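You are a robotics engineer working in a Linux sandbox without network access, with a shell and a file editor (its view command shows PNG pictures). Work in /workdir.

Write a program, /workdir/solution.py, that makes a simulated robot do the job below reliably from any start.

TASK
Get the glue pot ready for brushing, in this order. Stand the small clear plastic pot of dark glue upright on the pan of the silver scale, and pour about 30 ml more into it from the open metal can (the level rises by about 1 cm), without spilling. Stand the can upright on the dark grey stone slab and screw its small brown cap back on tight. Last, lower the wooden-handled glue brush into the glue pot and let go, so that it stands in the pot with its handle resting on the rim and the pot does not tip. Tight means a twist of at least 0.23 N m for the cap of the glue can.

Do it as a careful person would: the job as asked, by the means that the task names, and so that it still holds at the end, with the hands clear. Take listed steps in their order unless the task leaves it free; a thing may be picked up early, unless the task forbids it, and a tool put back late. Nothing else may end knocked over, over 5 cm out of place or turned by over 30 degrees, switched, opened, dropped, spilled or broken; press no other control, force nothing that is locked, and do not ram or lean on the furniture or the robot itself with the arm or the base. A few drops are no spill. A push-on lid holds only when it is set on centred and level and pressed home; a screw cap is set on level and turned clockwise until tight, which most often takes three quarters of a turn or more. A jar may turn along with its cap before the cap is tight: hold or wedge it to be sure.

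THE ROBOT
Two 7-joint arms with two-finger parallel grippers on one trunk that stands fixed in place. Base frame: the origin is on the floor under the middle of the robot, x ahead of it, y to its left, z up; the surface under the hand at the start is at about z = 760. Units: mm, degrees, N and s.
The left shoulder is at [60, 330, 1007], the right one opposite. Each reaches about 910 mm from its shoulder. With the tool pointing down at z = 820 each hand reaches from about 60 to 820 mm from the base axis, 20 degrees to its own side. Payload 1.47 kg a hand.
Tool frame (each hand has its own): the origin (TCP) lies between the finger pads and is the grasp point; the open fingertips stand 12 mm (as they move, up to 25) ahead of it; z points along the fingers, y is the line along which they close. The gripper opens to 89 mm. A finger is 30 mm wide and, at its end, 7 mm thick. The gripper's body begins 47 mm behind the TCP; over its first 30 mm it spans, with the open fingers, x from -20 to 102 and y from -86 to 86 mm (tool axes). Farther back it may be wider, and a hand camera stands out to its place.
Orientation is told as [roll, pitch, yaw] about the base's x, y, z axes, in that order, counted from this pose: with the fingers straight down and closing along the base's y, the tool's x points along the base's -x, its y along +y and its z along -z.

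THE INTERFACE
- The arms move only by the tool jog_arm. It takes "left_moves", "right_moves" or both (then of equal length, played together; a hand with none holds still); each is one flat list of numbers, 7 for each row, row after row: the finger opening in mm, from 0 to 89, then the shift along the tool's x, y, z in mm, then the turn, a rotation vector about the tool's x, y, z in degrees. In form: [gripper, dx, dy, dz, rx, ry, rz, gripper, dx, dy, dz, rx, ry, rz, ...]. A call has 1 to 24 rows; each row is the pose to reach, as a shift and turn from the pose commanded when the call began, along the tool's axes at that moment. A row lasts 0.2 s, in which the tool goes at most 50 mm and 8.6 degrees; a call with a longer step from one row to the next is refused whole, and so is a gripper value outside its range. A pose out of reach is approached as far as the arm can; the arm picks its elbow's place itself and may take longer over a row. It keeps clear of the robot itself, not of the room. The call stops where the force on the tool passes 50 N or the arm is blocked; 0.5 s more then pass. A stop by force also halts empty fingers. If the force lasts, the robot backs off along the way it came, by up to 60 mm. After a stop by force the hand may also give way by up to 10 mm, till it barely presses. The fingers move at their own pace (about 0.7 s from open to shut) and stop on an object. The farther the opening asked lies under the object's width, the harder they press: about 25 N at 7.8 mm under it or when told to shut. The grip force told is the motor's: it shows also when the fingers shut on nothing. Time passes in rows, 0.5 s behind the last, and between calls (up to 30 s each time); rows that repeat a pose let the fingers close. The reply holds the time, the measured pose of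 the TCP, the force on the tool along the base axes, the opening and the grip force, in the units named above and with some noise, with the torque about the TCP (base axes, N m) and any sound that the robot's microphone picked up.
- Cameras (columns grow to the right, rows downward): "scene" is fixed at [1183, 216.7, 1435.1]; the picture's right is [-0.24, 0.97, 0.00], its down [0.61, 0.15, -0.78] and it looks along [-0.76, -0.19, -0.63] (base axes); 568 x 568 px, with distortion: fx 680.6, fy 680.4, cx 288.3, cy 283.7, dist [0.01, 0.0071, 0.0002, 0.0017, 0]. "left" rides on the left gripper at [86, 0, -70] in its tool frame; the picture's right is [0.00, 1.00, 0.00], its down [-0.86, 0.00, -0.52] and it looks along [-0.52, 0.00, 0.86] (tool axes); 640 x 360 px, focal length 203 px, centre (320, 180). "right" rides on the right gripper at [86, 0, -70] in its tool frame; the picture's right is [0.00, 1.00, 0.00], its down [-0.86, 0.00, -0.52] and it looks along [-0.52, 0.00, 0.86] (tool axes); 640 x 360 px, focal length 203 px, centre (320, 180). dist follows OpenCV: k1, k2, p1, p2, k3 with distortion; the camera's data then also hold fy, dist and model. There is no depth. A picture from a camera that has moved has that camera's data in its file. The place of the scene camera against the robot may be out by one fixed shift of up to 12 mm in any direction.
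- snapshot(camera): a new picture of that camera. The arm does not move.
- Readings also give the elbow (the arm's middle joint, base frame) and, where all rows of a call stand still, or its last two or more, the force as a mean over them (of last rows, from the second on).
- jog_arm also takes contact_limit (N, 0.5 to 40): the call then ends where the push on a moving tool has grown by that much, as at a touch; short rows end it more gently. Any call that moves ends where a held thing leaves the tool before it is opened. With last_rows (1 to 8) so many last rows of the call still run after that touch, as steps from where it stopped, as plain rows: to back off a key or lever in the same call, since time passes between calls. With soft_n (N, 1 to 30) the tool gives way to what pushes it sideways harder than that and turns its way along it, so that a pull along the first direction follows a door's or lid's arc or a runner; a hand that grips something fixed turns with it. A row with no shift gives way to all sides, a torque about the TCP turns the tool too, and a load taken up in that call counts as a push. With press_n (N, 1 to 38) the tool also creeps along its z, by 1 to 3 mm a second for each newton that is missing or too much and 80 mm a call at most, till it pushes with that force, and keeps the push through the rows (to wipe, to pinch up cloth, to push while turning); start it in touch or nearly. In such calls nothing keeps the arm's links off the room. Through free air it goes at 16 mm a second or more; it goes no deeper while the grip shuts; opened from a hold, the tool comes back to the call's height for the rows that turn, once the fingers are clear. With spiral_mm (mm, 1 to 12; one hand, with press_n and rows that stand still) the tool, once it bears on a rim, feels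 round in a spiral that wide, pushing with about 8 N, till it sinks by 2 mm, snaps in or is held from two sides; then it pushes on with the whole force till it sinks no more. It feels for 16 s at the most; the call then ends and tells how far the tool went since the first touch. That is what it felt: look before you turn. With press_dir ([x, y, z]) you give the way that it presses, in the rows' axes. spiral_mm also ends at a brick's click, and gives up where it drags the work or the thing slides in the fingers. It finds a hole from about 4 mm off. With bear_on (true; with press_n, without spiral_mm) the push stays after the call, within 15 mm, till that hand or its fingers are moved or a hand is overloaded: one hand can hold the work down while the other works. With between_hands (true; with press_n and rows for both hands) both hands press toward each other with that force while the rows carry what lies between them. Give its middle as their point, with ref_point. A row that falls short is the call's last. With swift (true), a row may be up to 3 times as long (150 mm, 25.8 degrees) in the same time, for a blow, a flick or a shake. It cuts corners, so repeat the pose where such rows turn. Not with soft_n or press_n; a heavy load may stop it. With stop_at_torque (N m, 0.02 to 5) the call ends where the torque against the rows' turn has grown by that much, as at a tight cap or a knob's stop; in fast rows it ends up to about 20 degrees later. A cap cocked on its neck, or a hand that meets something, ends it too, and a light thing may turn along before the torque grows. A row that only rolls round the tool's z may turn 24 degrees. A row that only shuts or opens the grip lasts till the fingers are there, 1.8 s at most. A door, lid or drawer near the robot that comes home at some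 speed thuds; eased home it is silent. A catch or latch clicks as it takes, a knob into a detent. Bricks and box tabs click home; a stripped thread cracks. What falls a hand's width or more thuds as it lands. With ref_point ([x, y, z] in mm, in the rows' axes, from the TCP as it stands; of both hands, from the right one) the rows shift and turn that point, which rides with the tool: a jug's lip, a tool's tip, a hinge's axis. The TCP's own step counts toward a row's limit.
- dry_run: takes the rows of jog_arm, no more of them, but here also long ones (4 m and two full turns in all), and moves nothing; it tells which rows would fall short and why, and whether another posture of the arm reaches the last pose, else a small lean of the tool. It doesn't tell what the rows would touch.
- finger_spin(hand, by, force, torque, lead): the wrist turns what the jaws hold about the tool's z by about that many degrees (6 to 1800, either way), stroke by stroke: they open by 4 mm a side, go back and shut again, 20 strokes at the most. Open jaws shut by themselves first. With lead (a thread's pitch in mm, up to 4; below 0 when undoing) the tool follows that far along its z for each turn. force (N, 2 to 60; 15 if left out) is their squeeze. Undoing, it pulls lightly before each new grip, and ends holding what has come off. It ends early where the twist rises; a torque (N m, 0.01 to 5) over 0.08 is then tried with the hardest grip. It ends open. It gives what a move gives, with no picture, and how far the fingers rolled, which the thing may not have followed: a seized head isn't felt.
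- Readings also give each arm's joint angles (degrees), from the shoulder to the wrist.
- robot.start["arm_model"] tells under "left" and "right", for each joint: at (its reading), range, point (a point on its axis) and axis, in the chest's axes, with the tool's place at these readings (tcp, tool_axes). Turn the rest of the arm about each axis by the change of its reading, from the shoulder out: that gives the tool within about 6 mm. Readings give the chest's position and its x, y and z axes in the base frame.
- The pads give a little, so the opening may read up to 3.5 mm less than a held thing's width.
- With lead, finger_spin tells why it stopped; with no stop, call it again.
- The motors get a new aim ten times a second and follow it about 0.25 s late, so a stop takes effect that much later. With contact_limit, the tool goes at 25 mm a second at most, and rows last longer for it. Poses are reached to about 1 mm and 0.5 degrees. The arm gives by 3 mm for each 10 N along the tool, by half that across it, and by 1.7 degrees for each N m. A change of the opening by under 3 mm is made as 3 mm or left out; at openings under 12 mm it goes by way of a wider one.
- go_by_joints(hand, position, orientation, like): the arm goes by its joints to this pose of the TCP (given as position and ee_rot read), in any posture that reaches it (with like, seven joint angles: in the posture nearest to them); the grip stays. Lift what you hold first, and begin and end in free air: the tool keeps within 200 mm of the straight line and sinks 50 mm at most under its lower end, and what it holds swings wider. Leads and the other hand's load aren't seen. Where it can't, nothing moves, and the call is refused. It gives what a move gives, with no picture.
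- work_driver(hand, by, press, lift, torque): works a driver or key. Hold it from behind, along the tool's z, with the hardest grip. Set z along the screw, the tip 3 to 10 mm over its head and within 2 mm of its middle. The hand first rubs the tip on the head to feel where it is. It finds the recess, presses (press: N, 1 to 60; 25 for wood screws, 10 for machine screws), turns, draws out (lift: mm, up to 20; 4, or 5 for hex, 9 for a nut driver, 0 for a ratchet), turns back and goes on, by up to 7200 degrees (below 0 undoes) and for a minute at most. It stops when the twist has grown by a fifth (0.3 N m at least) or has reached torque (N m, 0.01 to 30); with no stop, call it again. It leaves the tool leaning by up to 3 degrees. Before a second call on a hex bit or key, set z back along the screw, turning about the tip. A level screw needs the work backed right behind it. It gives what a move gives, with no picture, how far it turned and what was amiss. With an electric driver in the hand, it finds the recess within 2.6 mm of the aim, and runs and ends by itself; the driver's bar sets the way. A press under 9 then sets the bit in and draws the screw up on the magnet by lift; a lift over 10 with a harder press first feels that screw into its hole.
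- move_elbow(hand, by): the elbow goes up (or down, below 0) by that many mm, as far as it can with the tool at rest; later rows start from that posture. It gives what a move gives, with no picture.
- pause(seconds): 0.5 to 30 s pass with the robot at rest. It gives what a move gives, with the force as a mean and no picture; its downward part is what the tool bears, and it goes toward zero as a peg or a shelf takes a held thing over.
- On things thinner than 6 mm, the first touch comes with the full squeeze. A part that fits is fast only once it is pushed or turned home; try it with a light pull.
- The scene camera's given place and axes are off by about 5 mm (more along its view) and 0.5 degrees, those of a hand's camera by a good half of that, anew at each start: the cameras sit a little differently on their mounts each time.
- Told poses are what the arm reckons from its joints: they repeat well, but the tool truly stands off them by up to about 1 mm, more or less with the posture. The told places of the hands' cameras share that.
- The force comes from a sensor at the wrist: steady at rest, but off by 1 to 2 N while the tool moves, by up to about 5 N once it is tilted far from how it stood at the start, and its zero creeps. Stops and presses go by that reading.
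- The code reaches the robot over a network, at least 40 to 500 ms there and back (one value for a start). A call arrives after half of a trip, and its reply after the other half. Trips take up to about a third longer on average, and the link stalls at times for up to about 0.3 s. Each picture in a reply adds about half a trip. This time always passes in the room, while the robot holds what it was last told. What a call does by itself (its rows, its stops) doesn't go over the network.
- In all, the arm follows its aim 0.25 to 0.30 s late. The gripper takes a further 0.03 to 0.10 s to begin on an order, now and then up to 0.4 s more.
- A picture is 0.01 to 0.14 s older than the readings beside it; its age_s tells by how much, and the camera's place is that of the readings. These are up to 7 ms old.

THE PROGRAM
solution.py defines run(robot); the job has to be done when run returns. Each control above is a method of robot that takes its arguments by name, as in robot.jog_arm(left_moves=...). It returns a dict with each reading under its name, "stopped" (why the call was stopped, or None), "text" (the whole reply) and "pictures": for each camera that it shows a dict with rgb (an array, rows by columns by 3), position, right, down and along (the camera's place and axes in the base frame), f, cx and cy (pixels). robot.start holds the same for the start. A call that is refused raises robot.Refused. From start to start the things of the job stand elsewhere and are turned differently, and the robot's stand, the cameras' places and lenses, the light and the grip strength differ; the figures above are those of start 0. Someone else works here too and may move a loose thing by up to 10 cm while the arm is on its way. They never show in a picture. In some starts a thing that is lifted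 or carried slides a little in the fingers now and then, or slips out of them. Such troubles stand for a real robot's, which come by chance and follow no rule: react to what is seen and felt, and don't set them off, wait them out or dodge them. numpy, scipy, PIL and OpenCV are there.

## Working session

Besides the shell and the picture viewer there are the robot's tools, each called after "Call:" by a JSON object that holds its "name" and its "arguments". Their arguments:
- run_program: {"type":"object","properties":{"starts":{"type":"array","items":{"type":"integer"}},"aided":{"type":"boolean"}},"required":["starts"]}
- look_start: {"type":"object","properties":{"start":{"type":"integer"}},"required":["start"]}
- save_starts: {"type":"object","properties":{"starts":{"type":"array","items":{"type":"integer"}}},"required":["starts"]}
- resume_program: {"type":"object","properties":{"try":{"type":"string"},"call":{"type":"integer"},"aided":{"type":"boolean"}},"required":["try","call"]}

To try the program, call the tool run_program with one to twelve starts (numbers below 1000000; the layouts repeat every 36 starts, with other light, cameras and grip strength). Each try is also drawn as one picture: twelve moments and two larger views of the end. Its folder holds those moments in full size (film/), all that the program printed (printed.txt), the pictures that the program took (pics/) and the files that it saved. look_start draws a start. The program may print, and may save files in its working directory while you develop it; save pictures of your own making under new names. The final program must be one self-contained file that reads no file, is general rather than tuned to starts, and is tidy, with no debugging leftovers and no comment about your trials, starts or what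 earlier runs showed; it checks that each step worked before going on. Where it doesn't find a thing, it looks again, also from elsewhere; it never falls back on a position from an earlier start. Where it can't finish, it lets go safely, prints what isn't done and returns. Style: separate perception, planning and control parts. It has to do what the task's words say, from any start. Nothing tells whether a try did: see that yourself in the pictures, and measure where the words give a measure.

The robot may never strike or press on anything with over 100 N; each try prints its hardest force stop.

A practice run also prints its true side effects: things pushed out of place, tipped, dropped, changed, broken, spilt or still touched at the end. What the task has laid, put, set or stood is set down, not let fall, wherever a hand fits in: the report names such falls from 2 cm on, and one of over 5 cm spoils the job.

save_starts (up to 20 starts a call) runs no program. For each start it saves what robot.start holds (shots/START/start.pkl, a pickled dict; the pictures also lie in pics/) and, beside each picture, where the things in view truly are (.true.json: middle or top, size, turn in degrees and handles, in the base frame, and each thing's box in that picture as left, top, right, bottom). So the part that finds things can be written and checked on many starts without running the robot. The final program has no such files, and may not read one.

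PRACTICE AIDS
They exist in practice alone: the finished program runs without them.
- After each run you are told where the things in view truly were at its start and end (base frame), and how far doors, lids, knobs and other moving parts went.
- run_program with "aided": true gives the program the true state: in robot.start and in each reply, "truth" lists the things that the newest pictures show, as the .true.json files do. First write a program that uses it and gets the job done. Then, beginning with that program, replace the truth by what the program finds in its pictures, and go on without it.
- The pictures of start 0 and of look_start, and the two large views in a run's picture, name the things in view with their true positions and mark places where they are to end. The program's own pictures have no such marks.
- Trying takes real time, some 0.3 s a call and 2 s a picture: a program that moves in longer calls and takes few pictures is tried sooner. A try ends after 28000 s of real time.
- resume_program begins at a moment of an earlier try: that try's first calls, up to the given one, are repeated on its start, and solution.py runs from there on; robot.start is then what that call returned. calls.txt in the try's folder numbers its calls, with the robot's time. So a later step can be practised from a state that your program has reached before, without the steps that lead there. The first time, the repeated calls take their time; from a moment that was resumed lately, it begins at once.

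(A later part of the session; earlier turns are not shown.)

```bash
cd /workdir; cat src/p2_planning.py
```

```text
# ======================================================================================
# Planning
# ======================================================================================

FREE_HEIGHT = TABLE + 290  # a tool up here is over everything on the table
WRIST_BEHIND_TCP, WRIST_REACH = 247.0, 660.0
TRIALS = 1500
RANDOM = np.random.default_rng(0)

LOOKOUTS = {  # a free hand rests at its first one
    "left": [Pose(vector(480, 250, 1160), tool_axes(0, 8, 180)),
             Pose(vector(500, 60, 1150), tool_axes(-15, 15, 180)),
             Pose(vector(370, 100, 1120), tool_axes(0, -5, 180))],
    "right": [Pose(vector(390, -370, 1140), tool_axes(25, 5, 180)),
              Pose(vector(520, -260, 1130), tool_axes(10, 12, 180)),
              Pose(vector(370, -200, 1120), tool_axes(0, -5, 180))],
}
ASIDE = Pose(vector(380, 420, 1140), tool_axes(0, 8, 180))  # leaves the pot to the right hand
OPEN, NARROW = 89.0, 14.0


def grasp(offset, tilt, roll=0.0):
    """How a thing sits in a tool that has taken it at an offset from its origin."""
    return seen_from(Pose(vector(*offset), tool_axes(0, tilt, roll)), Pose(np.zeros(3), np.eye(3)))


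Hold = namedtuple("Hold", "in_tool opening width stand_offs freedom")
"""A way to hold a thing. The stand-offs, each back and up, lead to it."""

POT_HOLD = Hold(grasp((0, 0, 38), 0, 180), OPEN, 67.5, [(0, 150), (0, 70), (0, 50)],
                Freedom((0, 0, 0), [(0, 0), (0, 0), (-4, 32), (0, 0)]))
CAN_HOLD = Hold(grasp((-5, 0, 80), 75), OPEN, 84.5, [(90, 70), (50, 22), (50, 0)],
                Freedom((0, 0, CAN_HEIGHT), [(-64, 16), (-0.5, 1.5), (-32, 44), (-24, 24)]))
CAN_BRACE = Hold(grasp((-7, 0, 55), 82), OPEN, 84.5, [(110, 110), (60, 55), (60, 0)], None)
CAP_HOLD = Hold(grasp((-4.5, 0, 30.5), 42), 55.0, 36.5, [(0, 110), (0, 45), (0, 25)], None)
TIPPING_HOLDS = {  # the cap sits at the fingers' very corner, so that it can be set down turned
    CAP: Hold(grasp((-9, 0, 27), 60), 55.0, 36.5, [(-20, 110), (-20, 45), (0, 25)], None),
    CAP_ON_SIDE: Hold(grasp((-18, 0, 27), 60), 55.0, 36.5, [(-25, 110), (-25, 55), (0, 40)], None),
}
BRUSH_GRIP = (78, 0, 26.5)
BRUSH_HOLD = Hold(grasp(BRUSH_GRIP, 0), 40.0, 11.5, [(0, 130), (0, 55), (0, 25)],
                  Freedom((78, 0, BRUSH_RADIUS), [(-24, 24), (0, 0), (0, 0), (-40, 40)]))
STROKE, THREAD_PITCH = 50.0, 3.0  # one stroke turns the cap this far
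BRUSH_LEAN = 39.0  # at which the handle just meets the rim

Reach = namedtuple("Reach", "arm joints other_arm")
"""An arm, how it stands, and the balls that cover the other one."""
Route = namedtuple("Route", "pick way postures room")
"""The chosen alternative: its index, by name its poses and the joints at them, its least room."""
Pour = namedtuple("Pour", "azimuth postures")
"""Where the fingers point while pouring, and the postures that the arm goes through."""


class Setback(Exception):
    """A step went wrong in a way that another go may put right."""


class Arm:
    """The kinematics and bulk of one arm, for many postures at a time."""

    def __init__(self, model, chest):
        self.zero = np.array(model["at"])
        self.low, self.high = np.array(model["range"]).T
        self.points = point_of(chest, model["point"])
        self.shoulder = self.points[0]
        axes = rotate(chest.axes, model["axis"])
        self.axes = axes / np.linalg.norm(axes, axis=1, keepdims=True)
        self.crosses = np.array([np.cross(np.eye(3), axis) for axis in self.axes])
        tool = Rotation.from_matrix(np.transpose(model["tool_axes"])).as_matrix()
        self.tool = composed(chest, Pose(np.array(model["tcp"]), tool))

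    def bearing(self, place):
        return azimuth_of(place - self.shoulder)

    def raised(self, pose):
        """A tool pose lifted to free air, and drawn in as far as the arm's length asks."""
        place = at_height(pose.place, np.maximum(pose.place[..., 2], FREE_HEIGHT))
        wrist = place - WRIST_BEHIND_TCP * pose.axes[..., 2] - self.shoulder
        excess = spacing(wrist, 0) - np.sqrt(np.maximum(WRIST_REACH ** 2 - wrist[..., 2] ** 2, 0))
        return Pose(place - heading(azimuth_of(wrist)) * np.maximum(excess, 0)[..., None], pose.axes)

    def forward(self, joints):
        """The tool's poses, and each joint's point and axis."""
        angles = np.radians(joints - self.zero).T[..., None, None]
        axes, shift = np.broadcast_to(np.eye(3), (len(joints), 3, 3)), 0.0
        points, directions = [], []
        for point, axis, cross, angle in zip(self.points, self.axes, self.crosses, angles):
            points.append(axes @ point + shift)
            directions.append(axes @ axis)
            axes = axes @ (np.eye(3) + np.sin(angle) * cross + (1 - np.cos(angle)) * (cross @ cross))
            shift = points[-1] - axes @ point
        return composed(Pose(shift, axes), self.tool), np.stack(points, 1), np.stack(directions, 1)

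    def solve(self, goal, joints, rounds):
        """Joints that reach the goal poses with least motion, and by how much they miss."""
        for remaining in range(rounds, -1, -1):
            tool, points, directions = self.forward(joints)
            twist = Rotation.from_matrix(goal.axes @ inverse(tool.axes)).as_rotvec()
            error = np.hstack([goal.place - tool.place, 200 * twist])
            if not remaining:
                return joints, np.linalg.norm(error, axis=1)
            rates = np.dstack([np.cross(directions, tool.place[:, None] - points), 200 * directions])
            damped = inverse(rates) @ rates + 100 * np.eye(6)
            change = np.degrees(rates @ np.linalg.solve(damped, error[..., None]))[..., 0]
            change *= np.minimum(1, 25 / (np.abs(change).max(1, keepdims=True) + 1e-9))
            joints = np.clip(joints + change, self.low, self.high)

    def balls(self, joints, gap):
        """Centres and radii of balls that cover the hand and the forearm; the elbow comes last."""
        half, share = gap / 2, gap / 89
        pairs = [(x, half + 4, 18 - 12 * share ** 3, 7) for x in (-8, 8)]
        pairs += [(0, half + 9, -25, 16), (0, 42 + 34 * share, -45 - 25 * share ** 2, 13),
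                  (0, 27, -72, 27), (0, 20, -105, 33)]
        hand = np.array([(x, side * y, z, radius) for x, y, z, radius in pairs for side in (-1, 1)]
                        + [(-42, 0, -102, 23), (93, 0, -87, 21), (0, 0, -140, 46), (0, 0, -185, 45)])
        tool, points, directions = self.forward(joints)
        elbow, wrist = points[:, 3], points[:, 4]
        forearm = directions[:, 4] * ((elbow - wrist) * directions[:, 4]).sum(1, keepdims=True)
        links = [wrist + side * 35 * directions[:, 5] for side in (-1, 1)]
        links += [wrist + part * forearm for part in (0.25, 0.5, 0.75)] + [elbow]
        centres = np.hstack([tool.place[:, None] + hand[:, :3] @ inverse(tool.axes), np.stack(links, 1)])
        return centres, np.r_[hand[:, 3], 48, 48, 52, 52, 52, 85]


def beside(points, obstacle):
    """Level distance from an obstacle's side; below 0 within it."""
    out = np.abs((points - obstacle.top.place) @ obstacle.top.axes[:, :2]) - obstacle.half
    return np.linalg.norm(np.maximum(out, 0), axis=-1) + np.minimum(out.max(-1), 0) - obstacle.radius


def roominess(centres, radii, obstacles, other_arm):
    """How much room each posture leaves; the slim parts of the hand need less than the links."""
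    bulky = radii >= 45
    room = np.where(bulky, centres[..., 2] - TABLE, np.inf)
    for obstacle in obstacles:
        aside, above = beside(centres, obstacle), centres[..., 2] - obstacle.top.place[2]
        outside = np.hypot(np.maximum(aside, 0), np.maximum(above, 0))
        room = np.minimum(room, outside + np.minimum(np.maximum(aside, above), 0))
    others, other_radii = other_arm
    apart = (centres ** 2).sum(-1)[..., None] + (others ** 2).sum(-1) - 2 * centres @ others.T
    room = np.minimum(room, (np.sqrt(np.abs(apart)) - other_radii).min(-1) - 20) - radii
    return np.where(bulky, room, 10 + 2 * room).min(-1)


def best_route(reach, way, obstacles, cost=0.0, gap=OPEN, regroup=True):
    """Picks, among alternative ways, the one that the arm can follow with most room to spare.

    With regroup the arm goes to the first pose by its joints, in any posture; else it jogs there.
    """
    arm = reach.arm
    way = {name: Pose(np.broadcast_to(place, (TRIALS, 3)), np.broadcast_to(axes, (TRIALS, 3, 3)))
           for name, (place, axes) in way.items()}

    def ease(postures):
        centres, radii = arm.balls(postures, gap)
        margin = np.minimum(postures - arm.low, arm.high - postures).min(1)
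        sagging = np.maximum(arm.shoulder[2] + 15 - centres[:, -1, 2], 0)
        outward = centres[:, -1, 1] * np.sign(arm.shoulder[1])  # an elbow on its own side is out of the way
        room = roominess(centres, radii, obstacles, reach.other_arm)
        return np.min([room, 2 * margin, 10 + 0.2 * outward], 0).clip(None, 50) - sagging

    def by_joints(goal, postures):
        blend = RANDOM.uniform(0, 1.5, (TRIALS, 1)).clip(0, 1)
        seeds = postures + blend * (0.9 * RANDOM.uniform(arm.low, arm.high, (TRIALS, 7)) - postures)
        reached, miss = arm.solve(goal, seeds, 30)
        eases = [ease(postures + share * (reached - postures)) for share in np.linspace(0.2, 1, 7)]
        begin, halfway = (arm.forward(each)[0].place for each in (postures, (postures + reached) / 2))
        swing = np.linalg.norm(halfway - (begin + goal.place) / 2, axis=1)
        travel = 0.03 * np.abs(reached - postures).max(1) + 20 * ramp(swing, 150, 250)
        return reached, np.min(eases, 0) - travel - 100 * np.maximum(miss - 1, 0)

    def by_jogging(goal, postures):
        begin = arm.forward(postures)[0]
        shift = goal.place - begin.place
        twist = turn_between(begin.axes, goal.axes)
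        lengths = np.maximum(np.linalg.norm(shift, axis=1) / 45, np.linalg.norm(twist, axis=1) / 10)
        steps, eases = int(np.median(lengths)) + 1, []
        for share in np.arange(1, steps + 1) / steps:
            before = postures
            postures, miss = arm.solve(Pose(begin.place + share * shift, begin.axes @ turn(twist, share)), before, 3)
            jerk = np.maximum(np.abs(postures - before).max(1) - 12, 0)
            eases.append(ease(postures) - 2 * jerk - 100 * np.maximum(miss - 1, 0))
        return postures, np.min(eases, 0)

    alive, postures, trail = np.arange(TRIALS), np.tile(reach.joints, (TRIALS, 1)), {}
    worst, total = np.full(TRIALS, np.inf), np.zeros(TRIALS)
    for legs, (name, goal) in enumerate(way.items(), 1):
        travel = by_joints if regroup and legs == 1 else by_jogging
        postures, eased = travel(Pose(goal.place[alive], goal.axes[alive]), postures)
        trail[name] = dict(zip(alive, postures))
        worst[alive], total[alive] = np.minimum(worst[alive], eased), total[alive] + eased
        keep = np.argsort((cost - worst - total / legs)[alive])[:max(3 * len(alive) // 4, 300)]
        alive, postures = alive[keep], postures[keep]
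    pick = alive[0]
    if worst[pick] < -10:
        raise Setback("no way for the arm with room enough")
    return Route(pick, {name: Pose(pose.place[pick], pose.axes[pick]) for name, pose in way.items()},
                 {name: trail[name][pick] for name in way}, worst[pick])


def spread(low, high):
    return RANDOM.uniform(low, high, TRIALS)


def low_heights(place):
    """Heights at which to carry a small thing from a place; most of them just clear the slab."""
    return max(SLAB_TOP + 15, place[2] + 20) + 220 * spread(0, 1) ** 5


def passing_height(bench, thing, radius, *places):
    """The height for a thing's foot, just over whatever lies near its way through these places."""
    path = np.linspace(places[:-1], places[1:], 30)
    return 16 + max(obstacle.top.place[2] for obstacle in bench.obstacles(thing)
                    if beside(path, obstacle).min() < radius + 18)


def backed(tool, by, up=0.0):
    """A tool pose drawn back level, against the way its fingers point, and lifted."""
    return shifted(tool, up * UP - by * heading(azimuth_of(tool.axes[..., 2])))


def viewpoints(target, azimuth, elevation, distance, swivel):
    """Tool poses, camera toward the arm's side, that show a target from a direction."""
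    toward = -(heading(azimuth) * np.cos(np.radians(elevation))[:, None]
               + UP * np.sin(np.radians(elevation))[:, None])
    facing = azimuth + 180 + swivel
    ahead = np.degrees(np.arctan2((toward * heading(facing)).sum(1), -toward[:, 2]))
    axes = tool_axes(facing, ahead - 20, 180)
    return Pose(target - toward * distance[:, None] - axes @ CAMERA_IN_TOOL, axes)


def withdrawn(tool):
    return shifted(tool, -70 * tool.axes[..., 2])


def taking_way(arm, thing, hold):
    """From free air by two places to look from, and one to go straight in from, to the grasp."""
    take = carrying(thing, hold.in_tool)
    far, near, poised = (backed(take, *stand_off) for stand_off in hold.stand_offs)
    return {"enter": arm.raised(far), "far": far, "near": near, "poised": poised, "take": take}


def leaving_way(arm, tool):
    return {"clear": withdrawn(tool), "leave": arm.raised(withdrawn(tool))}


def plan_rest(reach, bench, lookout):
    return best_route(reach, {"enter": lookout}, bench.obstacles())


def plan_pot(reach, bench):
    """From above; then a carry just as high as what lies in the way asks."""
    pot, spot = bench[POT].place, point_of(bench.pan, [-10, -10, 0])
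    taking, setting = spread(-40, 130), spread(-20, 60)
    height = passing_height(bench, POT, POT_RADIUS, pot, spot)
    way = taking_way(reach.arm, upright(pot, taking), POT_HOLD)
    put = carrying(upright(spot, setting), POT_HOLD.in_tool)
    way |= {"lift": shifted(way["take"], (height - pot[2]) * UP),
            "over": shifted(put, (height - spot[2]) * UP), "put": put}
    return best_route(reach, way | leaving_way(reach.arm, put), bench.obstacles(POT),
                      0.1 * np.abs(taking) + 0.1 * np.abs(setting))


def pouring(pot, azimuth, tilt):
    """The can's pose, tipped to the left of an azimuth, with its lip over the pot."""
    height = np.interp(tilt, [0, 30, 45, 60, 75, 90, 110], [160, 140, 112, 84, 58, 36, 30])
    aside = np.interp(tilt, [0, 30, 45, 60], [90, 45, 22, 10])
    lip = pot + (POT_HEIGHT + height) * UP + aside * heading(azimuth - 90)
    axes = turn(heading(azimuth), -tilt) @ turn(UP, azimuth)
    return Pose(lip - rotate(axes, [0, NECK_RADIUS, CAN_HEIGHT]), axes)


def can_spot(bench, left, right):
    """The place on the slab nearest to its middle that both arms reach with ease."""
    room = SLAB_HALF[0] - CAN_RADIUS - 10
    offsets = grid(np.linspace(-room, room, 25), np.linspace(-room, room, 25), [SLAB_TOP - TABLE])
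    places = point_of(bench[SLAB], offsets)
    stretch = (np.maximum(spacing(places, left.shoulder) - 760, 0) ** 2
               + np.maximum(spacing(places, right.shoulder) - 785, 0) ** 2)
    return places[np.argmin(stretch + 0.05 * spacing(offsets, 0) ** 2)]


def setting_way(arm, spot, height, in_tool):
    put = carrying(upright(spot, arm.bearing(spot) + spread(-35, -5)), in_tool)
    return {"over": shifted(put, (height - spot[2]) * UP), "put": put} | leaving_way(arm, put)


def plan_can(reach, bench, spot):
    """From the side, in a posture that lasts through pouring and setting down."""
    arm, can, pot = reach.arm, bench[CAN].place, bench[POT].place
    azimuth = arm.bearing(pot) + spread(-32, -12)
    tipping = [pouring(pot, azimuth, tilt) for tilt in (0, 45, 80, 110, 45, 0)]
    beside_pot = tipping[0].place.mean(0)
    height = max(beside_pot[2], passing_height(bench, CAN, CAN_RADIUS, can, beside_pot, spot, can))
    way = taking_way(arm, upright(can, arm.bearing(can) + spread(-42, -10)), CAN_HOLD)
    way["lift"] = shifted(way["take"], (height - can[2]) * UP)
    by_pot = dict(enumerate(carrying(pose, CAN_HOLD.in_tool) for pose in tipping))
    by_pot = {"beside": shifted(by_pot[0], (height - beside_pot[2]) * UP)} | by_pot
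    way |= by_pot | setting_way(arm, spot, height, CAN_HOLD.in_tool)
    route = best_route(reach, way, bench.obstacles(CAN))
    return route, Pour(azimuth[route.pick], [route.postures[name] for name in by_pot])


def plan_setting(reach, bench, spot, height, in_tool):
    way = setting_way(reach.arm, spot, height, in_tool)
    return best_route(reach, way, bench.obstacles(CAN), regroup=False)


def plan_reading(reach, bench):
    """A view of the display from the left, under the pouring hand."""
    side = azimuth_of(bench[SCALE].axes[:, 0]) + spread(95, 135)
    distance, swivel = spread(235, 290), spread(-10, 75)
    look = viewpoints(point_of(bench[SCALE], DISPLAY_MIDDLE), side, spread(38, 47), distance, swivel)
    way = {"enter": reach.arm.raised(backed(look, 40)), "look": look}
    return best_route(reach, way, bench.obstacles(CAN), 0.1 * distance, gap=NARROW)


def turning_way(arm, can):
    """Fingers at a slant, so that the camera looks straight down on cap and mouth."""
    seat = can + CAP_SEAT * UP
    cap = upright(seat, arm.bearing(seat) + STROKE / 2 + spread(-15, 15))
    begin = carrying(cap, CAP_HOLD.in_tool)
    end = carrying(Pose(seat, cap.axes @ turn(UP, -STROKE)), CAP_HOLD.in_tool)
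    return {"begin": begin, "end": end, "again": begin, "last": end} | leaving_way(arm, end)


def capping_way(arm, can):
    """Up beside the can, in over its mouth and through the strokes."""
    way = turning_way(arm, can)
    hover = backed(way["begin"], 50, 42)
    rise = shifted(hover, -spread(90, 170)[:, None] * heading(arm.bearing(can) - spread(0, 50)))
    return {"rise": rise, "hover": hover} | way


def plan_cap(reach, bench):
    """The cap is carried low to where it waits while the other hand takes hold of the can."""
    arm, cap, can = reach.arm, bench[CAP].place, bench[CAN].place
    way = taking_way(arm, upright(cap, arm.bearing(cap) + spread(-25, 35)), CAP_HOLD)
    height = low_heights(cap)
    spot = can - spread(200, 300)[:, None] * heading(arm.bearing(can) - spread(0, 30))
    waiting = carrying(upright(at_height(spot, height), arm.bearing(spot) + spread(-10, 25)), CAP_HOLD.in_tool)
    way |= {"lift": shifted(way["take"], (height - cap[2])[:, None] * UP), "wait": waiting}
    return best_route(reach, way | capping_way(arm, can), bench.obstacles(), 0.3 * height, CAP_HOLD.opening)


def plan_inspection(reach, bench):
    cap = bench[CAP].place
    way = taking_way(reach.arm, upright(cap, reach.arm.bearing(cap) + spread(-60, 60)), CAP_HOLD)
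    return best_route(reach, {name: way[name] for name in ("enter", "far")}, bench.obstacles())


def plan_tipping(reach, bench, lie):
    """A quarter turn of the cap, away from the robot; it is set down on a clear spot close by."""
    arm, cap, obstacles = reach.arm, bench[CAP], bench.obstacles()
    if lie is CAP:
        cap = upright(cap.place, arm.bearing(cap.place) + spread(-70, 70))
    spot = vector(spread(420, 560), spread(-190, 80), TABLE)
    cramped = np.maximum(60 - np.min([beside(spot, obstacle) for obstacle in obstacles], 0), 0)
    way = taking_way(arm, cap, TIPPING_HOLDS[lie])
    height = low_heights(cap.place) + 30
    put = Pose(spot + 30.5 * UP, tool_axes(np.clip(arm.bearing(spot) + spread(-30, 30), -60, 60), -30))
    way |= {"lift": Pose(at_height(way["take"].place, height), way["take"].axes),
            "over": Pose(at_height(spot, height), put.axes), "put": put}
    cost = 0.1 * spacing(spot, cap.place) + 0.3 * height + 3 * cramped
    return best_route(reach, way | leaving_way(arm, put), obstacles, cost, CAP_HOLD.opening)


def plan_capping(reach, bench):
    way = capping_way(reach.arm, bench[CAN].place)
    return best_route(reach, way, bench.obstacles(), gap=CAP_HOLD.opening, regroup=False)


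def plan_retightening(reach, bench):
    way = turning_way(reach.arm, bench[CAN].place)
    way = taking_way(reach.arm, composed(way["begin"], CAP_HOLD.in_tool), CAP_HOLD) | way
    return best_route(reach, way, bench.obstacles(), gap=CAP_HOLD.opening)


def plan_brace(reach, bench):
    """The other hand's hold low on the can."""
    can = upright(bench[CAN].place, reach.arm.bearing(bench[CAN].place) + spread(-30, 40))
    return best_route(reach, taking_way(reach.arm, can, CAN_BRACE), bench.obstacles(CAN))


def brush_pose(tip, facing, tilt, roll):
    """The brush with its tip at a place, as a tool with that azimuth, tilt and roll would hold it."""
    axes = tool_axes(facing, tilt, roll) @ BRUSH_HOLD.in_tool.axes
    return Pose(tip - rotate(axes, BRUSH_TIP), axes)


def dipping_way(arm, pot, in_tool):
    """The brush goes in leaning, till its tip is at the far wall and its handle at the rim."""
    facing, tilt = arm.bearing(pot) + spread(-25, 25), spread(65, 90)
    roll = np.degrees(np.arccos(np.cos(np.radians(BRUSH_LEAN)) / np.sin(np.radians(tilt))))
    roll *= RANDOM.choice([-1, 1], TRIALS)
    leaning = heading(azimuth_of(tool_axes(facing, tilt, roll)[..., 0]))
    tips = {"above": pot + 115 * UP, "rim": pot + 78 * UP, "put": pot + 8 * UP - 22 * leaning}
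    way = {name: carrying(brush_pose(tip, facing, tilt, roll), in_tool) for name, tip in tips.items()}
    return way | leaving_way(arm, way["put"])


def plan_brush(reach, bench):
    """From above; then the brush is carried low, past the near side of the can, and up to the pot."""
    arm, brush, pot = reach.arm, bench[BRUSH], bench[POT].place
    way = taking_way(arm, brush, BRUSH_HOLD)
    height, facing = low_heights(brush.place), arm.bearing(pot) + spread(-15, 15)
    passing = at_height(bench[CAN].place - spread(150, 220)[:, None] * heading(0), height + BRUSH_GRIP[2])
    nearby = brush_pose(pot + (POT_HEIGHT + 60) * UP - 100 * heading(facing), facing, 60, 0)
    way |= {"lift": shifted(way["take"], (height - brush.place[2])[:, None] * UP),
            "pass": Pose(passing, tool_axes(spread(-10, 20), 0)), "nearby": carrying(nearby, BRUSH_HOLD.in_tool)}
    way |= dipping_way(arm, pot, BRUSH_HOLD.in_tool)
    return best_route(reach, way, bench.obstacles(BRUSH), 0.3 * height, BRUSH_HOLD.opening)


def plan_dip(reach, bench, in_tool):
    way = dipping_way(reach.arm, bench[POT].place, in_tool)
    return best_route(reach, way, bench.obstacles(BRUSH), gap=BRUSH_HOLD.opening, regroup=False)


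class Dosing:
    """Chooses short pours, each from what the one before it gave."""

    EMPTY_CAN = 240.0
    FLOW = 0.6  # grams in one row, for each degree of tilt past the brink
    DRAIN = 17.0  # grams that move the brink by one degree
    RAMP_ROWS = 1.5

    def __init__(self, can_weight):
        self.brink = min(self.brink_for(can_weight / 0.00981 - self.EMPTY_CAN), 89) - 4
        self.flowing = False

    @staticmethod
    def brink_for(millilitres):
        """The tilt at which that much glue reaches the can's lip."""
        x, y, z = grid(np.arange(-42, 43, 3.0), np.arange(-42, 43, 3.0), np.arange(2.5, CAN_HEIGHT, 3)).T
        inside = np.hypot(x, y) < np.interp(z, [122, 150], [41.5, 15])
        tilts = np.radians(np.arange(110.0, 30.0, -1))
        heights = np.outer(np.cos(tilts), z[inside] - CAN_HEIGHT) - np.outer(np.sin(tilts), x[inside] - 15)
        return np.interp(millilitres, 0.027 * (heights < 0).sum(1), np.degrees(tilts))

    def next_pour(self, missing):
        """The tilt to go to and the number of rows to stay there."""
        portion = missing if self.flowing and missing < 14 else min(0.6 * missing, 16)
        head = np.clip(portion / (self.FLOW * (4 + self.RAMP_ROWS)), 1.8, 3.5)
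        rows = np.clip(round(portion / (self.FLOW * head) - self.RAMP_ROWS), 1, 6 if self.flowing else 4)
        return self.brink + head, int(rows)

    def note(self, tilt, rows, gained):
        self.brink = tilt - gained / (self.FLOW * (rows + self.RAMP_ROWS)) + gained / self.DRAIN
        self.flowing |= gained > 1
```

```bash
cd /workdir; sed -n 1,300p src/p3_control.py
```

```text
# ======================================================================================
# Control
# ======================================================================================

DOSE, DOSE_TOLERANCE = 31.0, 3.0  # grams
TIGHT, TWIST_LIMIT = 0.28, 0.33  # N m
MOST_ROUNDS = 20
STEPS = ("stand the pot on the scale", "top up the pot", "stand the can on the slab",
         "screw the cap on tight", "stand the brush in the pot")

EMPTY = Pose(np.zeros(3), np.eye(3))
Load = namedtuple("Load", "thing hold")
Leg = namedtuple("Leg", "hand undo")
"""Something that a hand has done, and the call that takes it back."""


class Hand:
    """One arm with its gripper and camera. It notes its legs on a trail that both hands share."""

    def __init__(self, robot, side, readings, trail):
        self.robot, self.side, self.readings, self.trail = robot, side, readings, trail
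        chest = Pose(np.array(readings["chest position"]), np.transpose(readings["chest axes"]))
        self.arm = Arm(readings["arm_model"][side], chest)
        self.aim, self.opening, self.mount = self.pose, OPEN, CAMERA_IN_TOOL
        self.load, self.in_tool = None, EMPTY

    def read(self, name):
        return np.array(self.readings[f"{self.side}_{name}"], float)

    @property
    def pose(self):
        turned = Rotation.from_euler("xyz", self.read("ee_rot"), degrees=True).as_matrix()
        return Pose(self.read("position"), turned @ FINGERS_DOWN)

    @property
    def load_pose(self):
        return composed(self.pose, self.in_tool)

    def is_at(self, pose):
        return (np.linalg.norm(self.pose.place - pose.place) < 4
                and np.linalg.norm(turn_between(self.pose.axes, pose.axes)) < 3)

    def spans(self, hold):
        return abs(self.read("finger_gap") - hold.width) < 3.5

    def order(self, control, **arguments):
        """Makes a call and notes its readings; tells why it was stopped, if it was."""
        try:
            reply = getattr(self.robot, control)(**arguments)
        except self.robot.Refused as refusal:
            raise Setback(f"the robot refused a move: {refusal}") from refusal
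        self.readings.update(reply)
        return reply["stopped"]

    def note(self, undo, *arguments):
        self.trail.append(Leg(self, partial(undo, *arguments)))

    def look(self):
        picture = self.robot.snapshot(camera=self.side)["pictures"][self.side]
        return View(picture, self.pose, self.read("finger_gap"), self.mount)

    def calibrate_camera(self):
        self.mount = self.mount + camera_offset([self.look()])

    def borne(self):
        """The downward force on the hand at rest."""
        self.order("pause", seconds=1.0)
        return -self.read("mean force")[2]

    # ---- moving ----

    def go_by_joints(self, route):
        """Goes to the first pose of a route, in the posture planned for it."""
        pose = route.way["enter"]
        with warnings.catch_warnings():
            warnings.simplefilter("ignore")  # at gimbal lock any of the angles' solutions will do
            angles = Rotation.from_matrix(pose.axes @ FINGERS_DOWN).as_euler("xyz", degrees=True)
        stopped = self.order("go_by_joints", hand=self.side, position=pose.place.tolist(),
                             orientation=angles.tolist(), like=route.postures["enter"].tolist())
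        self.aim = self.pose
        if stopped:
            raise Setback(f"the {self.side} arm was stopped: {stopped}")

    def enter(self, route, opening):
        self.note(self.grip, OPEN)
        self.go_by_joints(route)
        self.grip(opening)

    def follow(self, poses, step=40.0, spin=7.0, **options):
        """Jogs through poses, of which a repeated one is a row's wait; tells what cut that short."""
        rows = []
        for begin, end in zip([self.aim, *poses], poses):
            shift, twist = end.place - begin.place, turn_between(begin.axes, end.axes)
            count = int(max(np.linalg.norm(shift) / step, np.linalg.norm(twist) / spin) - 1e-6) + 1
            rows += [Pose(begin.place + share * shift, begin.axes @ turn(twist, share))
                     for share in np.arange(1, count + 1) / count]
        while rows:
            batch, rows = rows[:24], rows[24:]
            moves = [[self.opening, *seen_from(self.aim, row).place, *turn_between(self.aim.axes, row.axes)]
                     for row in batch]
            stopped = self.order("jog_arm", **{f"{self.side}_moves": np.ravel(moves).tolist()}, **options)
            if stopped or not self.is_at(batch[-1]):
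                self.aim = self.pose
                return stopped or "it fell short"
            self.aim = batch[-1]
        return None

    def play(self, poses, **pace):
        """Like follow, where nothing should be met and the load should stay."""
        trouble = self.follow(poses, **pace)
        if self.load and not self.spans(self.load.hold):
            name = self.load.thing.name
            self.unload()
            raise Setback(f"the {name} has left the fingers")
        if trouble:
            raise Setback(f"the {self.side} hand didn't get there: {trouble}")

    def note_pose(self):
        self.note(self.go_back, composed(self.aim, self.in_tool))

    def go_back(self, pose):
        self.play([carrying(pose, self.in_tool)], step=20 if self.load else 30, spin=4)

    def move(self, *poses, **pace):
        for pose in poses:
            self.note_pose()
            self.play([pose], **pace)

    def carry(self, *poses, **pace):
        """Brings the load to these poses."""
        self.move(*(carrying(pose, self.in_tool) for pose in poses), **pace)

    def settle(self, pose):
        """Goes to a pose in free air, and then makes up for what the reading shows is left."""
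        self.follow([pose])
        self.aim = self.pose
        if np.linalg.norm(self.aim.place - pose.place) > 1.5:
            self.play([pose])

    def feel_to(self, pose, force):
        """Creeps toward a pose until something is touched; tells how much of the way is left."""
        self.note_pose()
        for _ in range(3):
            before = self.pose.place
            if not self.follow([pose], step=5, contact_limit=force):
                break
            if np.linalg.norm(self.pose.place - before) < 2:
                break
        return np.linalg.norm(self.pose.place - pose.place)

    def lower_onto(self, pose, force, depth=10.0):
        """Lowers the load until it bears; tells how high over the pose that is."""
        tool = carrying(pose, self.in_tool)
        if not self.follow([shifted(tool, -depth * UP)], step=4, contact_limit=force):
            raise Setback(f"nothing bears the {self.load.thing.name}")
        return self.pose.place[2] - tool.place[2]

    # ---- holding ----

    def grip(self, opening):
        if opening != self.opening:
            self.opening = opening
            self.follow([self.aim])

    def shut_on(self, thing, hold, pose):
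        if self.feel_to(pose, 5) > 3:
            raise Setback(f"the fingers met something on their way round the {thing.name}")
        self.note(self.grip, hold.opening)
        self.grip(0.0)
        if not self.spans(hold):
            raise Setback(f"the fingers have missed the {thing.name}")

    def grasp(self, thing, hold, pose, lift):
        self.shut_on(thing, hold, pose)
        self.load, self.in_tool = Load(thing, hold), hold.in_tool
        self.note(self.put_back)
        self.play([shifted(self.aim, lift * UP)], step=10)

    def check_load(self, most_slide, most_pivot):
        """Looks where the load sits in the fingers now; too far a move calls for a new grasp."""
        thing, hold = self.load
        sighting = find_held(self.look(), thing, hold.in_tool, hold.freedom)
        if sighting.score < thing.least:
            raise Setback(f"the {thing.name} doesn't show in the fingers")
        self.in_tool = sighting.pose
        slide = seen_from(sighting.pose, EMPTY).place - seen_from(hold.in_tool, EMPTY).place
        pivot = turn_between(hold.in_tool.axes, sighting.pose.axes)
        if np.linalg.norm(slide) > most_slide or np.linalg.norm(pivot) > most_pivot:
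            raise Setback(f"the {thing.name} has moved in the fingers")

    def unload(self):
        """The load is to stay where it is: the hand's way back now is to let go and draw out."""
        self.trail[:] = [leg for leg in self.trail if leg.hand is not self]
        self.note(self.leave, self.load.hold.opening)
        self.load, self.in_tool = None, EMPTY

    def put_back(self):
        drop = self.load_pose.place[2] - TABLE + 10
        self.follow([shifted(self.aim, -drop * UP)], step=4, contact_limit=4)
        self.unload()

    def leave(self, opening):
        self.grip(opening)
        if self.pose.place[2] < FREE_HEIGHT - 5:
            for pose in leaving_way(self.arm, self.aim).values():
                self.go_back(pose)
        self.grip(OPEN)


class Job:
    """The steps of the job. Each begins with free hands; the look round after it shows if it held."""

    def __init__(self, robot):
        self.bench, self.trail = Bench(), []
        readings = dict(robot.start)
        self.hands = self.left, self.right = [Hand(robot, side, readings, self.trail) for side in LOOKOUTS]
        self.vantages = iter(())
        self.tare, self.poured = None, 0.0
        self.cap_set_on = self.cap_tight = False
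        self.brush_lean = None  # the azimuth toward which it was left leaning
        self.to_do = list(STEPS)

    # ---- keeping the arms apart ----

    def reach(self, hand, *later_postures):
        """What a hand has to plan with; the other arm is to go through the later postures."""
        other = self.right if hand is self.left else self.left
        postures = np.array([other.read("joint angles"), *later_postures])
        centres, radii = other.arm.balls(postures, other.read("finger_gap"))
        return Reach(hand.arm, hand.read("joint angles"), (np.vstack(centres), np.tile(radii, len(postures))))

    def park(self, hand, pose):
        for tries_left in (2, 1, 0):
            try:
                if not hand.is_at(pose):
                    hand.go_by_joints(plan_rest(self.reach(hand), self.bench, pose))
                return
            except Setback:
                if not tries_left:
                    raise

    def back_out(self, legs_to_keep=0):
        """Takes back the legs of both hands, the last one first; a hand that is free goes to rest."""
        while len(self.trail) > legs_to_keep:
            hand, undo = self.trail.pop()
            undo()
            if not any(leg.hand is hand for leg in self.trail):
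                self.park(hand, LOOKOUTS[hand.side][0])

    def clear_hands(self):
        """Backs out all the way, whatever goes wrong on it; what is still held is put back."""
        while self.trail:
            try:
                self.back_out()
            except Setback as setback:
                print(f"While clearing the hands: {setback}.")

    # ---- keeping track of the bench ----

    def looks_round(self):
        """Yields more and more views, as the hands go from lookout to lookout."""
        views = [hand.look() for hand in self.hands if not hand.is_at(LOOKOUTS[hand.side][0])]
        for lookouts in zip(*LOOKOUTS.values()):
            for hand, lookout in zip(self.hands, lookouts):
                self.park(hand, lookout)
            views = views + [hand.look() for hand in self.hands]
            yield views

    def sight(self, thing, search):
        """The thing's pose, by as many views as it takes to be sure of it, or None."""
        self.vantages, vantages = itertools.tee(self.vantages)
        for views in vantages:
            sighting = search(views)
            if sighting.score > 0.5:  # more than one view alone can give
                break
        for hand in self.hands:
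            self.park(hand, LOOKOUTS[hand.side][0])
        return sighting.pose if sighting.score >= thing.least else None

    def find(self, thing):
        pose = self.sight(thing, lambda views: self.bench.search(views, thing))
        if pose is None:
            raise Setback(f"the {thing.name} is nowhere to be seen")
        self.bench[thing] = pose

    def refind(self, thing, hand, known, tolerance):
        """A thing's pose by a close look, provided that it is still about where it was."""
        sighting = find_near([hand.look()], thing, known.place, 48)
        if sighting.score < thing.least or spacing(sighting.pose.place, known.place) > tolerance:
            raise Setback(f"the {thing.name} is not where it was")
        return sighting.pose if thing.rod else Pose(sighting.pose.place, known.axes)

    def confirm(self, thing):
        """Raises a setback if a thing shows elsewhere than before."""
        known, views = self.bench[thing], [hand.look() for hand in self.hands]
        sighting = find_near(views, thing, known.place, 120)
        clearer = sighting.score >= max(thing.least, judged(views, thing, known).score + 0.2)
        if clearer and spacing(sighting.pose.place, known.place) > 18:
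            raise Setback(f"the {thing.name} has been moved")
```

```bash
cd /workdir; sed -n 300,600p src/p3_control.py; cat dev/tail.py; cat dev/vw.py; cat dev/events.sh
```

```text
    def next_step(self):
        """Looks the bench over; gives the first step that is still to do, or None."""
        bench, self.vantages = self.bench, self.looks_round()
        for thing in (SCALE, SLAB, POT):
            self.find(thing)
        if self.cap_set_on:
            capped = self.sight(CAPPED_CAN, lambda views: find_near(views, CAPPED_CAN, bench[CAN].place, 40))
            self.cap_set_on = capped is not None
            bench[CAN] = capped or bench[CAN]
        if not self.cap_set_on:
            self.find(CAN)
        brush_stands = self.brush_lean is not None and self.sight(
            HANDLE, lambda views: find_leaning(views, bench[POT], self.brush_lean)) is not None
        done = [bench.pot_on_pan, self.poured >= DOSE - DOSE_TOLERANCE, bench.can_on_slab,
                self.cap_set_on and self.cap_tight, brush_stands]
        self.to_do = [name for name, is_done in zip(STEPS, done) if not is_done]
        steps = [self.stand_pot, self.top_up, self.stand_can, self.cap_can, self.stand_brush]
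        return next((step for step, is_done in zip(steps, done) if not is_done), None)

    # ---- taking and leaving things ----

    def close_in(self, hand, thing, known, route, hold):
        """Follows a route, put right by ever closer looks, till just before its grasp; gives that."""
        hand.enter(route, hold.opening)
        way = {name: seen_from(known, pose) for name, pose in route.way.items()}
        for name, tolerance in (("far", 25), ("near", 20), ("poised", 10)):
            known = self.refind(thing, hand, known, tolerance)
            hand.move(composed(known, way[name]))
        return composed(known, way["take"])

    def set_down(self, hand, thing, pose, force):
        """Stands the load on its place, and leaves it there only if it bears at the right height."""
        hand.carry(shifted(pose, 14 * UP), step=15)
        hand.note_pose()
        if hand.lower_onto(pose, force) > 7:
            hand.check_load(60, 12)
            if hand.lower_onto(pose, force) > 7:
                raise Setback(f"the {thing.name} bears too high up")
        self.bench[thing] = upright(at_height(hand.load_pose.place, pose.place[2]), 0)
        hand.unload()

    # ---- the pot ----

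    def stand_pot(self):
        hand, bench = self.left, self.bench
        route = plan_pot(self.reach(hand), bench)
        take = self.close_in(hand, POT, bench[POT], route, POT_HOLD)
        hand.grasp(POT, POT_HOLD, take, (route.way["lift"].place - route.way["take"].place)[2])
        hand.check_load(12, 1)
        self.confirm(SCALE)
        hand.move(route.way["over"], step=20, spin=5)
        self.set_down(hand, POT, composed(route.way["put"], POT_HOLD.in_tool), 3)

    # ---- the can ----

    def take_can(self):
        """Lifts the can; gives its weight, its route and the plan for pouring."""
        hand, bench = self.right, self.bench
        route, pour = plan_can(self.reach(hand), bench, can_spot(bench, self.left.arm, hand.arm))
        take = self.close_in(hand, CAN, bench[CAN], route, CAN_HOLD)
        unloaded = hand.borne()
        hand.grasp(HELD_CAN, CAN_HOLD, take, (route.way["lift"].place - route.way["take"].place)[2])
        hand.check_load(15, 10)
        return hand.borne() - unloaded, route, pour

    def weigh_pot(self):
        for _ in range(3):
            grams = read_display(self.left.look(), self.bench[SCALE])
            if grams is not None:
                return grams
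            self.left.play([shifted(self.left.aim, [0, 4, 4])])
        raise Setback("the scale can't be read")

    def top_up(self):
        hand, bench = self.right, self.bench
        weight, route, pour = self.take_can()
        dosing, tipped = Dosing(weight), partial(pouring, bench[POT].place, pour.azimuth)
        self.confirm(POT)
        hand.carry(composed(route.way["beside"], CAN_HOLD.in_tool), step=15, spin=3)
        hand.check_load(25, 10)
        legs_to_pot = len(self.trail)
        reading = plan_reading(self.reach(self.left, *pour.postures), bench)
        self.left.enter(reading, NARROW)
        self.left.move(reading.way["look"])
        if self.tare is None:
            self.tare = self.weigh_pot()
        hand.carry(*(tipped(tilt) for tilt in (0, 30, 45, 60)), step=15, spin=3)
        hand.check_load(30, 15)
        self.refind(POT, self.left, bench[POT], 12)
        self.dose(tipped, dosing)
        self.back_out(legs_to_pot)
        self.put_can_on_slab()

    def dose(self, tipped, dosing):
        """Pours in short dips of the can, each ending tipped back, and weighs the pot after each."""
        hand = self.right
        hand.note_pose()
        self.poured = self.weigh_pot() - self.tare
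        while self.poured < DOSE - DOSE_TOLERANCE:
            tilt, rows = dosing.next_pour(DOSE - self.poured)
            if tilt > 112:
                raise Setback("the can gives no more")
            dry, wet = (carrying(tipped(angle), hand.in_tool) for angle in (tilt - 8, tilt))
            hand.play([dry] + [wet] * (rows + 1) + [dry] * 2, step=15, spin=2.7)
            gained = self.weigh_pot() - self.tare - self.poured
            dosing.note(tilt, rows, gained)
            self.poured += gained
            hand.check_load(35, 15)

    def stand_can(self):
        self.take_can()
        self.put_can_on_slab()

    def put_can_on_slab(self):
        hand, bench = self.right, self.bench
        height = hand.load_pose.place[2]
        hand.check_load(35, 12)
        self.confirm(SLAB)
        route = plan_setting(self.reach(hand), bench, can_spot(bench, self.left.arm, hand.arm), height, hand.in_tool)
        put = composed(route.way["put"], hand.in_tool)
        hand.move(route.way["over"], step=15, spin=3)
        hand.check_load(60, 12)
        self.set_down(hand, CAN, put, 4)

    # ---- the cap ----

    def cap_can(self):
        hand, bench = self.left, self.bench
        self.cap_tight = False
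        if self.cap_set_on:
            self.brace_can(CAPPED_CAN)
            route = plan_retightening(self.reach(hand), bench)
            hand.grasp(CAP, CAP_HOLD, self.close_in(hand, CAPPED_CAN, bench[CAN], route, CAP_HOLD), 0)
            self.centre_cap()
        else:
            self.find(CAP)
            self.find(BRUSH)
            lie, is_upright = self.inspect_cap()
            if not is_upright:
                self.tip_cap(lie)
                return
            route = plan_cap(self.reach(hand), bench)
            hand.grasp(CAP, CAP_HOLD, self.close_in(hand, CAP, bench[CAP], route, CAP_HOLD), 20)
            hand.move(route.way["lift"], route.way["wait"], step=20)
            self.brace_can(CAN)
            way = plan_capping(self.reach(hand), bench).way
            hand.move(way["rise"], way["hover"], step=25)
            self.seat_cap(composed(way["begin"], CAP_HOLD.in_tool).axes)
        cap, self.cap_set_on = hand.load_pose, True
        hand.unload()
        self.tighten(cap)

    def inspect_cap(self):
        """Looks straight down on the cap; tells which outline it shows, and if it is upright."""
        hand, bench = self.left, self.bench
        route = plan_inspection(self.reach(hand), bench)
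        hand.enter(route, OPEN)
        hand.move(route.way["far"])
        view = hand.look()
        self.back_out(1)
        sightings = {lie: find_near([view], lie, bench[CAP].place, 40) for lie in TIPPING_HOLDS}
        lie = max(sightings, key=lambda lie: sightings[lie].score)
        if sightings[lie].score < lie.least:
            raise Setback("the cap is not where it was")
        bench[CAP] = sightings[lie].pose
        return lie, lie is CAP and not shows_hollow(view, bench[CAP].place)

    def tip_cap(self, lie):
        """Gives a fallen cap a quarter turn, with the hand that has more room for it."""
        self.back_out()
        routes, hold = {}, TIPPING_HOLDS[lie]
        for hand in self.hands:
            with contextlib.suppress(Setback):
                routes[hand] = plan_tipping(self.reach(hand), self.bench, lie)
        if not routes:
            raise Setback("neither hand can get at the cap")
        hand, route = max(routes.items(), key=lambda item: item[1].room)
        hand.grasp(CAP, hold, self.close_in(hand, lie, self.bench[CAP], route, hold), 10)
        hand.move(route.way["lift"], route.way["over"], shifted(route.way["put"], 12 * UP), step=20, spin=6)
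        if hand.feel_to(route.way["put"], 3) > 7:
            raise Setback("the cap bears too high up")
        hand.unload()

    def brace_can(self, looks):
        hand, bench = self.right, self.bench
        route = plan_brace(self.reach(hand), bench)
        hand.shut_on(CAN, CAN_BRACE, self.close_in(hand, looks, bench[CAN], route, CAN_BRACE))

    def centre_cap(self):
        """Looks where the cap sits between the fingers, at the height at which it was taken."""
        hand = self.left
        hand.in_tool = seen_from(hand.pose, self.refind(CAP, hand, hand.load_pose, 9))

    def seat_cap(self, axes):
        """Lowers the cap onto the neck and feels round until it has sunk over it."""
        hand, bench = self.left, self.bench
        self.centre_cap()
        bench[CAN] = self.refind(CAN, hand, bench[CAN], 15)
        seat = Pose(bench[CAN].place + CAP_SEAT * UP, axes)
        hand.carry(shifted(seat, 22 * UP), step=15)
        hand.note_pose()
        if hand.lower_onto(seat, 4, depth=6) > 6:
            hand.follow([hand.aim] * 3, press_n=8, spiral_mm=4, press_dir=(-UP @ hand.aim.axes).tolist())
            hand.aim = hand.pose
        if not hand.spans(CAP_HOLD) or hand.load_pose.place[2] > seat.place[2] + 6:
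            raise Setback("the cap hasn't gone over the neck")

    def twist(self):
        """The torque that passes from hand to hand about the can's axis."""
        return (self.right.read("ft_torque")[2] - self.left.read("ft_torque")[2]) / 2

    def tighten(self, cap):
        """Turns the cap clockwise in strokes until it bears the twist."""
        hand = self.left
        in_tool, turned = seen_from(hand.pose, cap), 0.0

        def stroke(angles):
            return [carrying(Pose(cap.place - THREAD_PITCH * min(turned + angle, 300) / 360 * UP,
                                  turn(UP, -angle) @ cap.axes), in_tool) for angle in angles]

        slack = self.twist()
        for _ in range(20):
            hand.follow(stroke(np.linspace(5, STROKE, 10)), stop_at_torque=TWIST_LIMIT)
            if self.twist() - slack >= TIGHT:
                self.cap_tight = True
                return
            turned -= azimuth_of(cap.axes.T @ composed(hand.pose, in_tool).axes[:, 0])
            hand.grip(CAP_HOLD.width + 12)
            hand.settle(*stroke([0]))
            slack = self.twist()
            hand.grip(0.0)
            if not hand.spans(CAP_HOLD):
                raise Setback("the fingers have lost the cap")
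        raise Setback("the cap turns without getting tight")

    # ---- the brush ----

    def stand_brush(self):
        hand, bench = self.right, self.bench
        self.find(BRUSH)
        self.park(self.left, ASIDE)
        route = plan_brush(self.reach(hand), bench)
        hand.grasp(HELD_BRUSH, BRUSH_HOLD, self.close_in(hand, BRUSH, bench[BRUSH], route, BRUSH_HOLD), 25)
        hand.move(*(route.way[name] for name in ("lift", "pass", "nearby")), step=20, spin=5)
        hand.check_load(25, 25)
        self.confirm(POT)
        way = plan_dip(self.reach(hand), bench, hand.in_tool).way
        above, rim, put = (composed(way[name], hand.in_tool) for name in ("above", "rim", "put"))
        hand.carry(above, step=25, spin=5)
        hand.check_load(25, 25)
        hand.carry(rim, step=15)
        if hand.feel_to(carrying(put, hand.in_tool), 3) > 18:
            raise Setback("the brush has met the pot too high up")
        self.brush_lean = azimuth_of(put.axes[:, 0])
        hand.unload()


def run(robot):
    job = Job(robot)
    for hand in job.hands:
        hand.calibrate_camera()
    for _ in range(MOST_ROUNDS):
        try:
            step = job.next_step()
            if step is None:
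                print(f"Done: the pot has had {job.poured:.0f} g of glue.")
                return
            step()
        except Setback as setback:
            print(f"Setback: {setback}.")
        job.clear_hands()
    print("Not done:", "; ".join(job.to_do))


# ---------------- development tail (not part of the final program) ----------------
import pickle as _pk, time as _tm, traceback as _tb
np.set_printoptions(precision=1, suppress=True, linewidth=220)
import builtins as _bi
_LOG = open("log.txt", "w")
def print(*a):
    _bi.print(*a, file=_LOG, flush=True)
    if not str(a[0]).startswith((" ", "STEP")): _bi.print(*a)
_T, _N, _t0 = {}, [0], _tm.time()
_NAMES = {"glue pot": "glue pot", "can": "refill can of glue", "capped can": "refill can of glue", "cap": "cap of the glue can",
          "brush": "glue brush", "brush handle": "glue brush", "slab": "granite slab_top", "scale": "glue scale pan_top"}
_MID = {"glue pot": (0, 0, 31), "can": (0, 0, 83), "capped can": (0, 0, 83), "cap": (0, 0, 7.5), "brush": (54, 0, 5.5), "brush handle": (54, 0, 5.5), "slab": (0, 0, 30), "scale": (18, 0, 18)}
def _note(o):
    t = o.get("truth") or []
    for x in (t if isinstance(t, list) else t.get("things", [])):
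        _T[x["name"] + ("_top" if "top" in x else "")] = x
def _err(thing, pose):
    t = _T.get(_NAMES.get(thing.name))
    mid = point_of(pose, _MID.get(thing.name, (0, 0, 0)))
    return f"{thing.name} at {mid}" + ("" if t is None else f" err {mid - np.array(t.get('centre', t.get('top')))} true tilt {t.get('tilt')} yaw {t.get('yaw')}")
def _wrap(owner, name, after):
    f = owner[name] if isinstance(owner, dict) else getattr(owner, name)
    def g(*a, **k):
        r = f(*a, **k); after(r, *a, **k); return r
    owner.__setitem__(name, g) if isinstance(owner, dict) else setattr(owner, name, g)
class _Spy:
    def __init__(s, robot): s.r, s.start, s.Refused, s.n = robot, robot.start, robot.Refused, 0; _note(robot.start)
    def __getattr__(s, name):
        def call(**k):
            o = getattr(s.r, name)(**k); s.n += 1; _note(o); s.last = o
            if name != "snapshot":
                h = k.get("hand") or ("right" if "right_moves" in k else "left")
                opt = {a: b for a, b in k.items() if a in ("contact_limit", "press_n", "stop_at_torque")}
                snd = [l for l in o["text"].splitlines() if "sound" in l or "microph" in l]
                print(f"  {s.n:3d} t{o['t']:.0f} {name[:3]} {h[0]} {np.array(o[h + '_position'])} q{np.round(o[h + '_joint angles']).astype(int)} F{np.array(o[h + '_contact_force'])} Tz {o['left_ft_torque'][2]},{o['right_ft_torque'][2]} gap {o[h + '_finger_gap']}/{o[h + '_gripper_force']} {opt or ''} {(o['stopped'] or '')[:110]} {snd or ''}")
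            return o
        return call
def _looked(v, hand):
    _N[0] = hand.robot.n
    pic = dict(v.picture); pic["rgb"] = cv2.imencode(".png", v.picture["rgb"])[1]
    _pk.dump(dict(pic=pic, tool=tuple(v.tool), gap=v.gap, mount=hand.mount, truth=dict(_T), side=hand.side), open(f"v{_N[0]:03d}.pkl", "wb"))
_wrap(Hand, "look", _looked)
_G = globals()
_wrap(_G, "shows_hollow", lambda r, *a: print("   HOLLOW", r))
_wrap(_G, "find_standing", lambda r, views, thing, places: thing is BUTTON or print(f"   v{_N[0]} n{len(views)} L{r.pose.place[2]:.0f} p{len(places)} {'side ' * (thing is CAP_ON_SIDE)}{_err(thing, r.pose)} az {azimuth_of(r.pose.axes[:, 0]):.0f} score {r.score:.2f}"))
_wrap(_G, "find_held", lambda r, view, thing, g, fr: print(f"   v{_N[0]} HELD {_err(thing, composed(view.tool, r.pose))} moved {rotate(inverse(g.axes), g.place) - rotate(inverse(r.pose.axes), r.pose.place)} pivot {turn_between(g.axes, r.pose.axes)} score {r.score:.2f}"))
_wrap(_G, "find_leaning", lambda r, views, *a: print(f"   v{_N[0]} LEAN {_err(HANDLE, r.pose)} score {r.score:.2f}"))
_wrap(_G, "best_route", lambda r, *a, **k: print(f"   route {list(r.way)[-1]} room {r.room:.0f} q{np.round(list(r.postures.values())[0]).astype(int)}"))
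_wrap(_G, "read_display", lambda r, *a: print(f"   v{_N[0]} DISPLAY {r} real {_tm.time() - _t0:.0f}"))
_wrap(Job, "take_can", lambda r, *a: print("   WEIGHT", r[0], "az", r[2].azimuth, "brink", Dosing(r[0]).brink))
_wrap(Job, "next_step", lambda r, *a: print("STEP", r and r.__name__, f"real {_tm.time() - _t0:.0f}"))
_wrap(Dosing, "note", lambda r, s, *a: print("   POUR", a, "brink", s.brink))
if SKIP_POUR:
    def _dose(self, tipped, dosing):
        self.right.note_pose(); self.right.play([carrying(tipped(75), self.right.in_tool)], step=15, spin=3); self.right.check_load(35, 15); self.weigh_pot(); self.poured = DOSE
    Job.dose = _dose
_run = run
def run(robot):
    if robot.start["t"] > 100:
        print("RESUMED; keys", [k for k in robot.start if "_" not in k or "arm" in k])
        _wrap(Job, "__init__", lambda r, s, *a: setattr(s, "poured", DOSE))
    try: _run(_Spy(robot))
    except Exception: print(_tb.format_exc()); raise
    print(f"real {_tm.time() - _t0:.0f}")
import sys,pickle,cv2,numpy as np
sys.path.insert(0,'/workdir/dev')
def load(run,n):
    import sol
    d=pickle.load(open(f'/workdir/runs/{run}/v{n:03d}.pkl','rb'))
    pic=dict(d['pic']); pic['rgb']=cv2.imdecode(pic['rgb'],1)
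    return sol.View(pic,sol.Pose(*d['tool']),d['gap'],d['mount']),d
def sheet(ims,out,cols=2):
    ims=list(ims)
    while len(ims)%cols: ims.append(np.zeros_like(ims[0]))
    cv2.imwrite(out,np.vstack([np.hstack(ims[i:i+cols]) for i in range(0,len(ims),cols)])[...,::-1])
if __name__=='__main__':
    run=sys.argv[1]
    ims=[]
    for n in sys.argv[2:]:
        d=pickle.load(open(f'/workdir/runs/{run}/v{int(n):03d}.pkl','rb')); im=cv2.imdecode(d['pic']['rgb'],1).copy()
        cv2.putText(im,n,(5,20),0,0.7,(255,0,255),2); ims.append(im)
    sheet(ims,'/tmp/s.png')
# events.sh PREFIX : setbacks and the like
for r in /workdir/runs/$1*; do echo "== $(basename $r)"; grep -B${2:-1} "^Setback\|^While\|HOLLOW True\|^Traceback" $r/log.txt | grep -v "^--" | sed 's/ Tz [^ ]*//; s/q\[[^]]*\]//; s/; the commanded.*//' | cut -c1-175 | head -${3:-14}; grep "WEIGHT\|POUR" $r/log.txt | sed 's/np.float64//; s/\(\.[0-9]\)[0-9]*/\1/g; s/ POUR//; s/ brink [0-9.]*$//' | tr -s ' ' | tr '\n' ' '; echo; done
```

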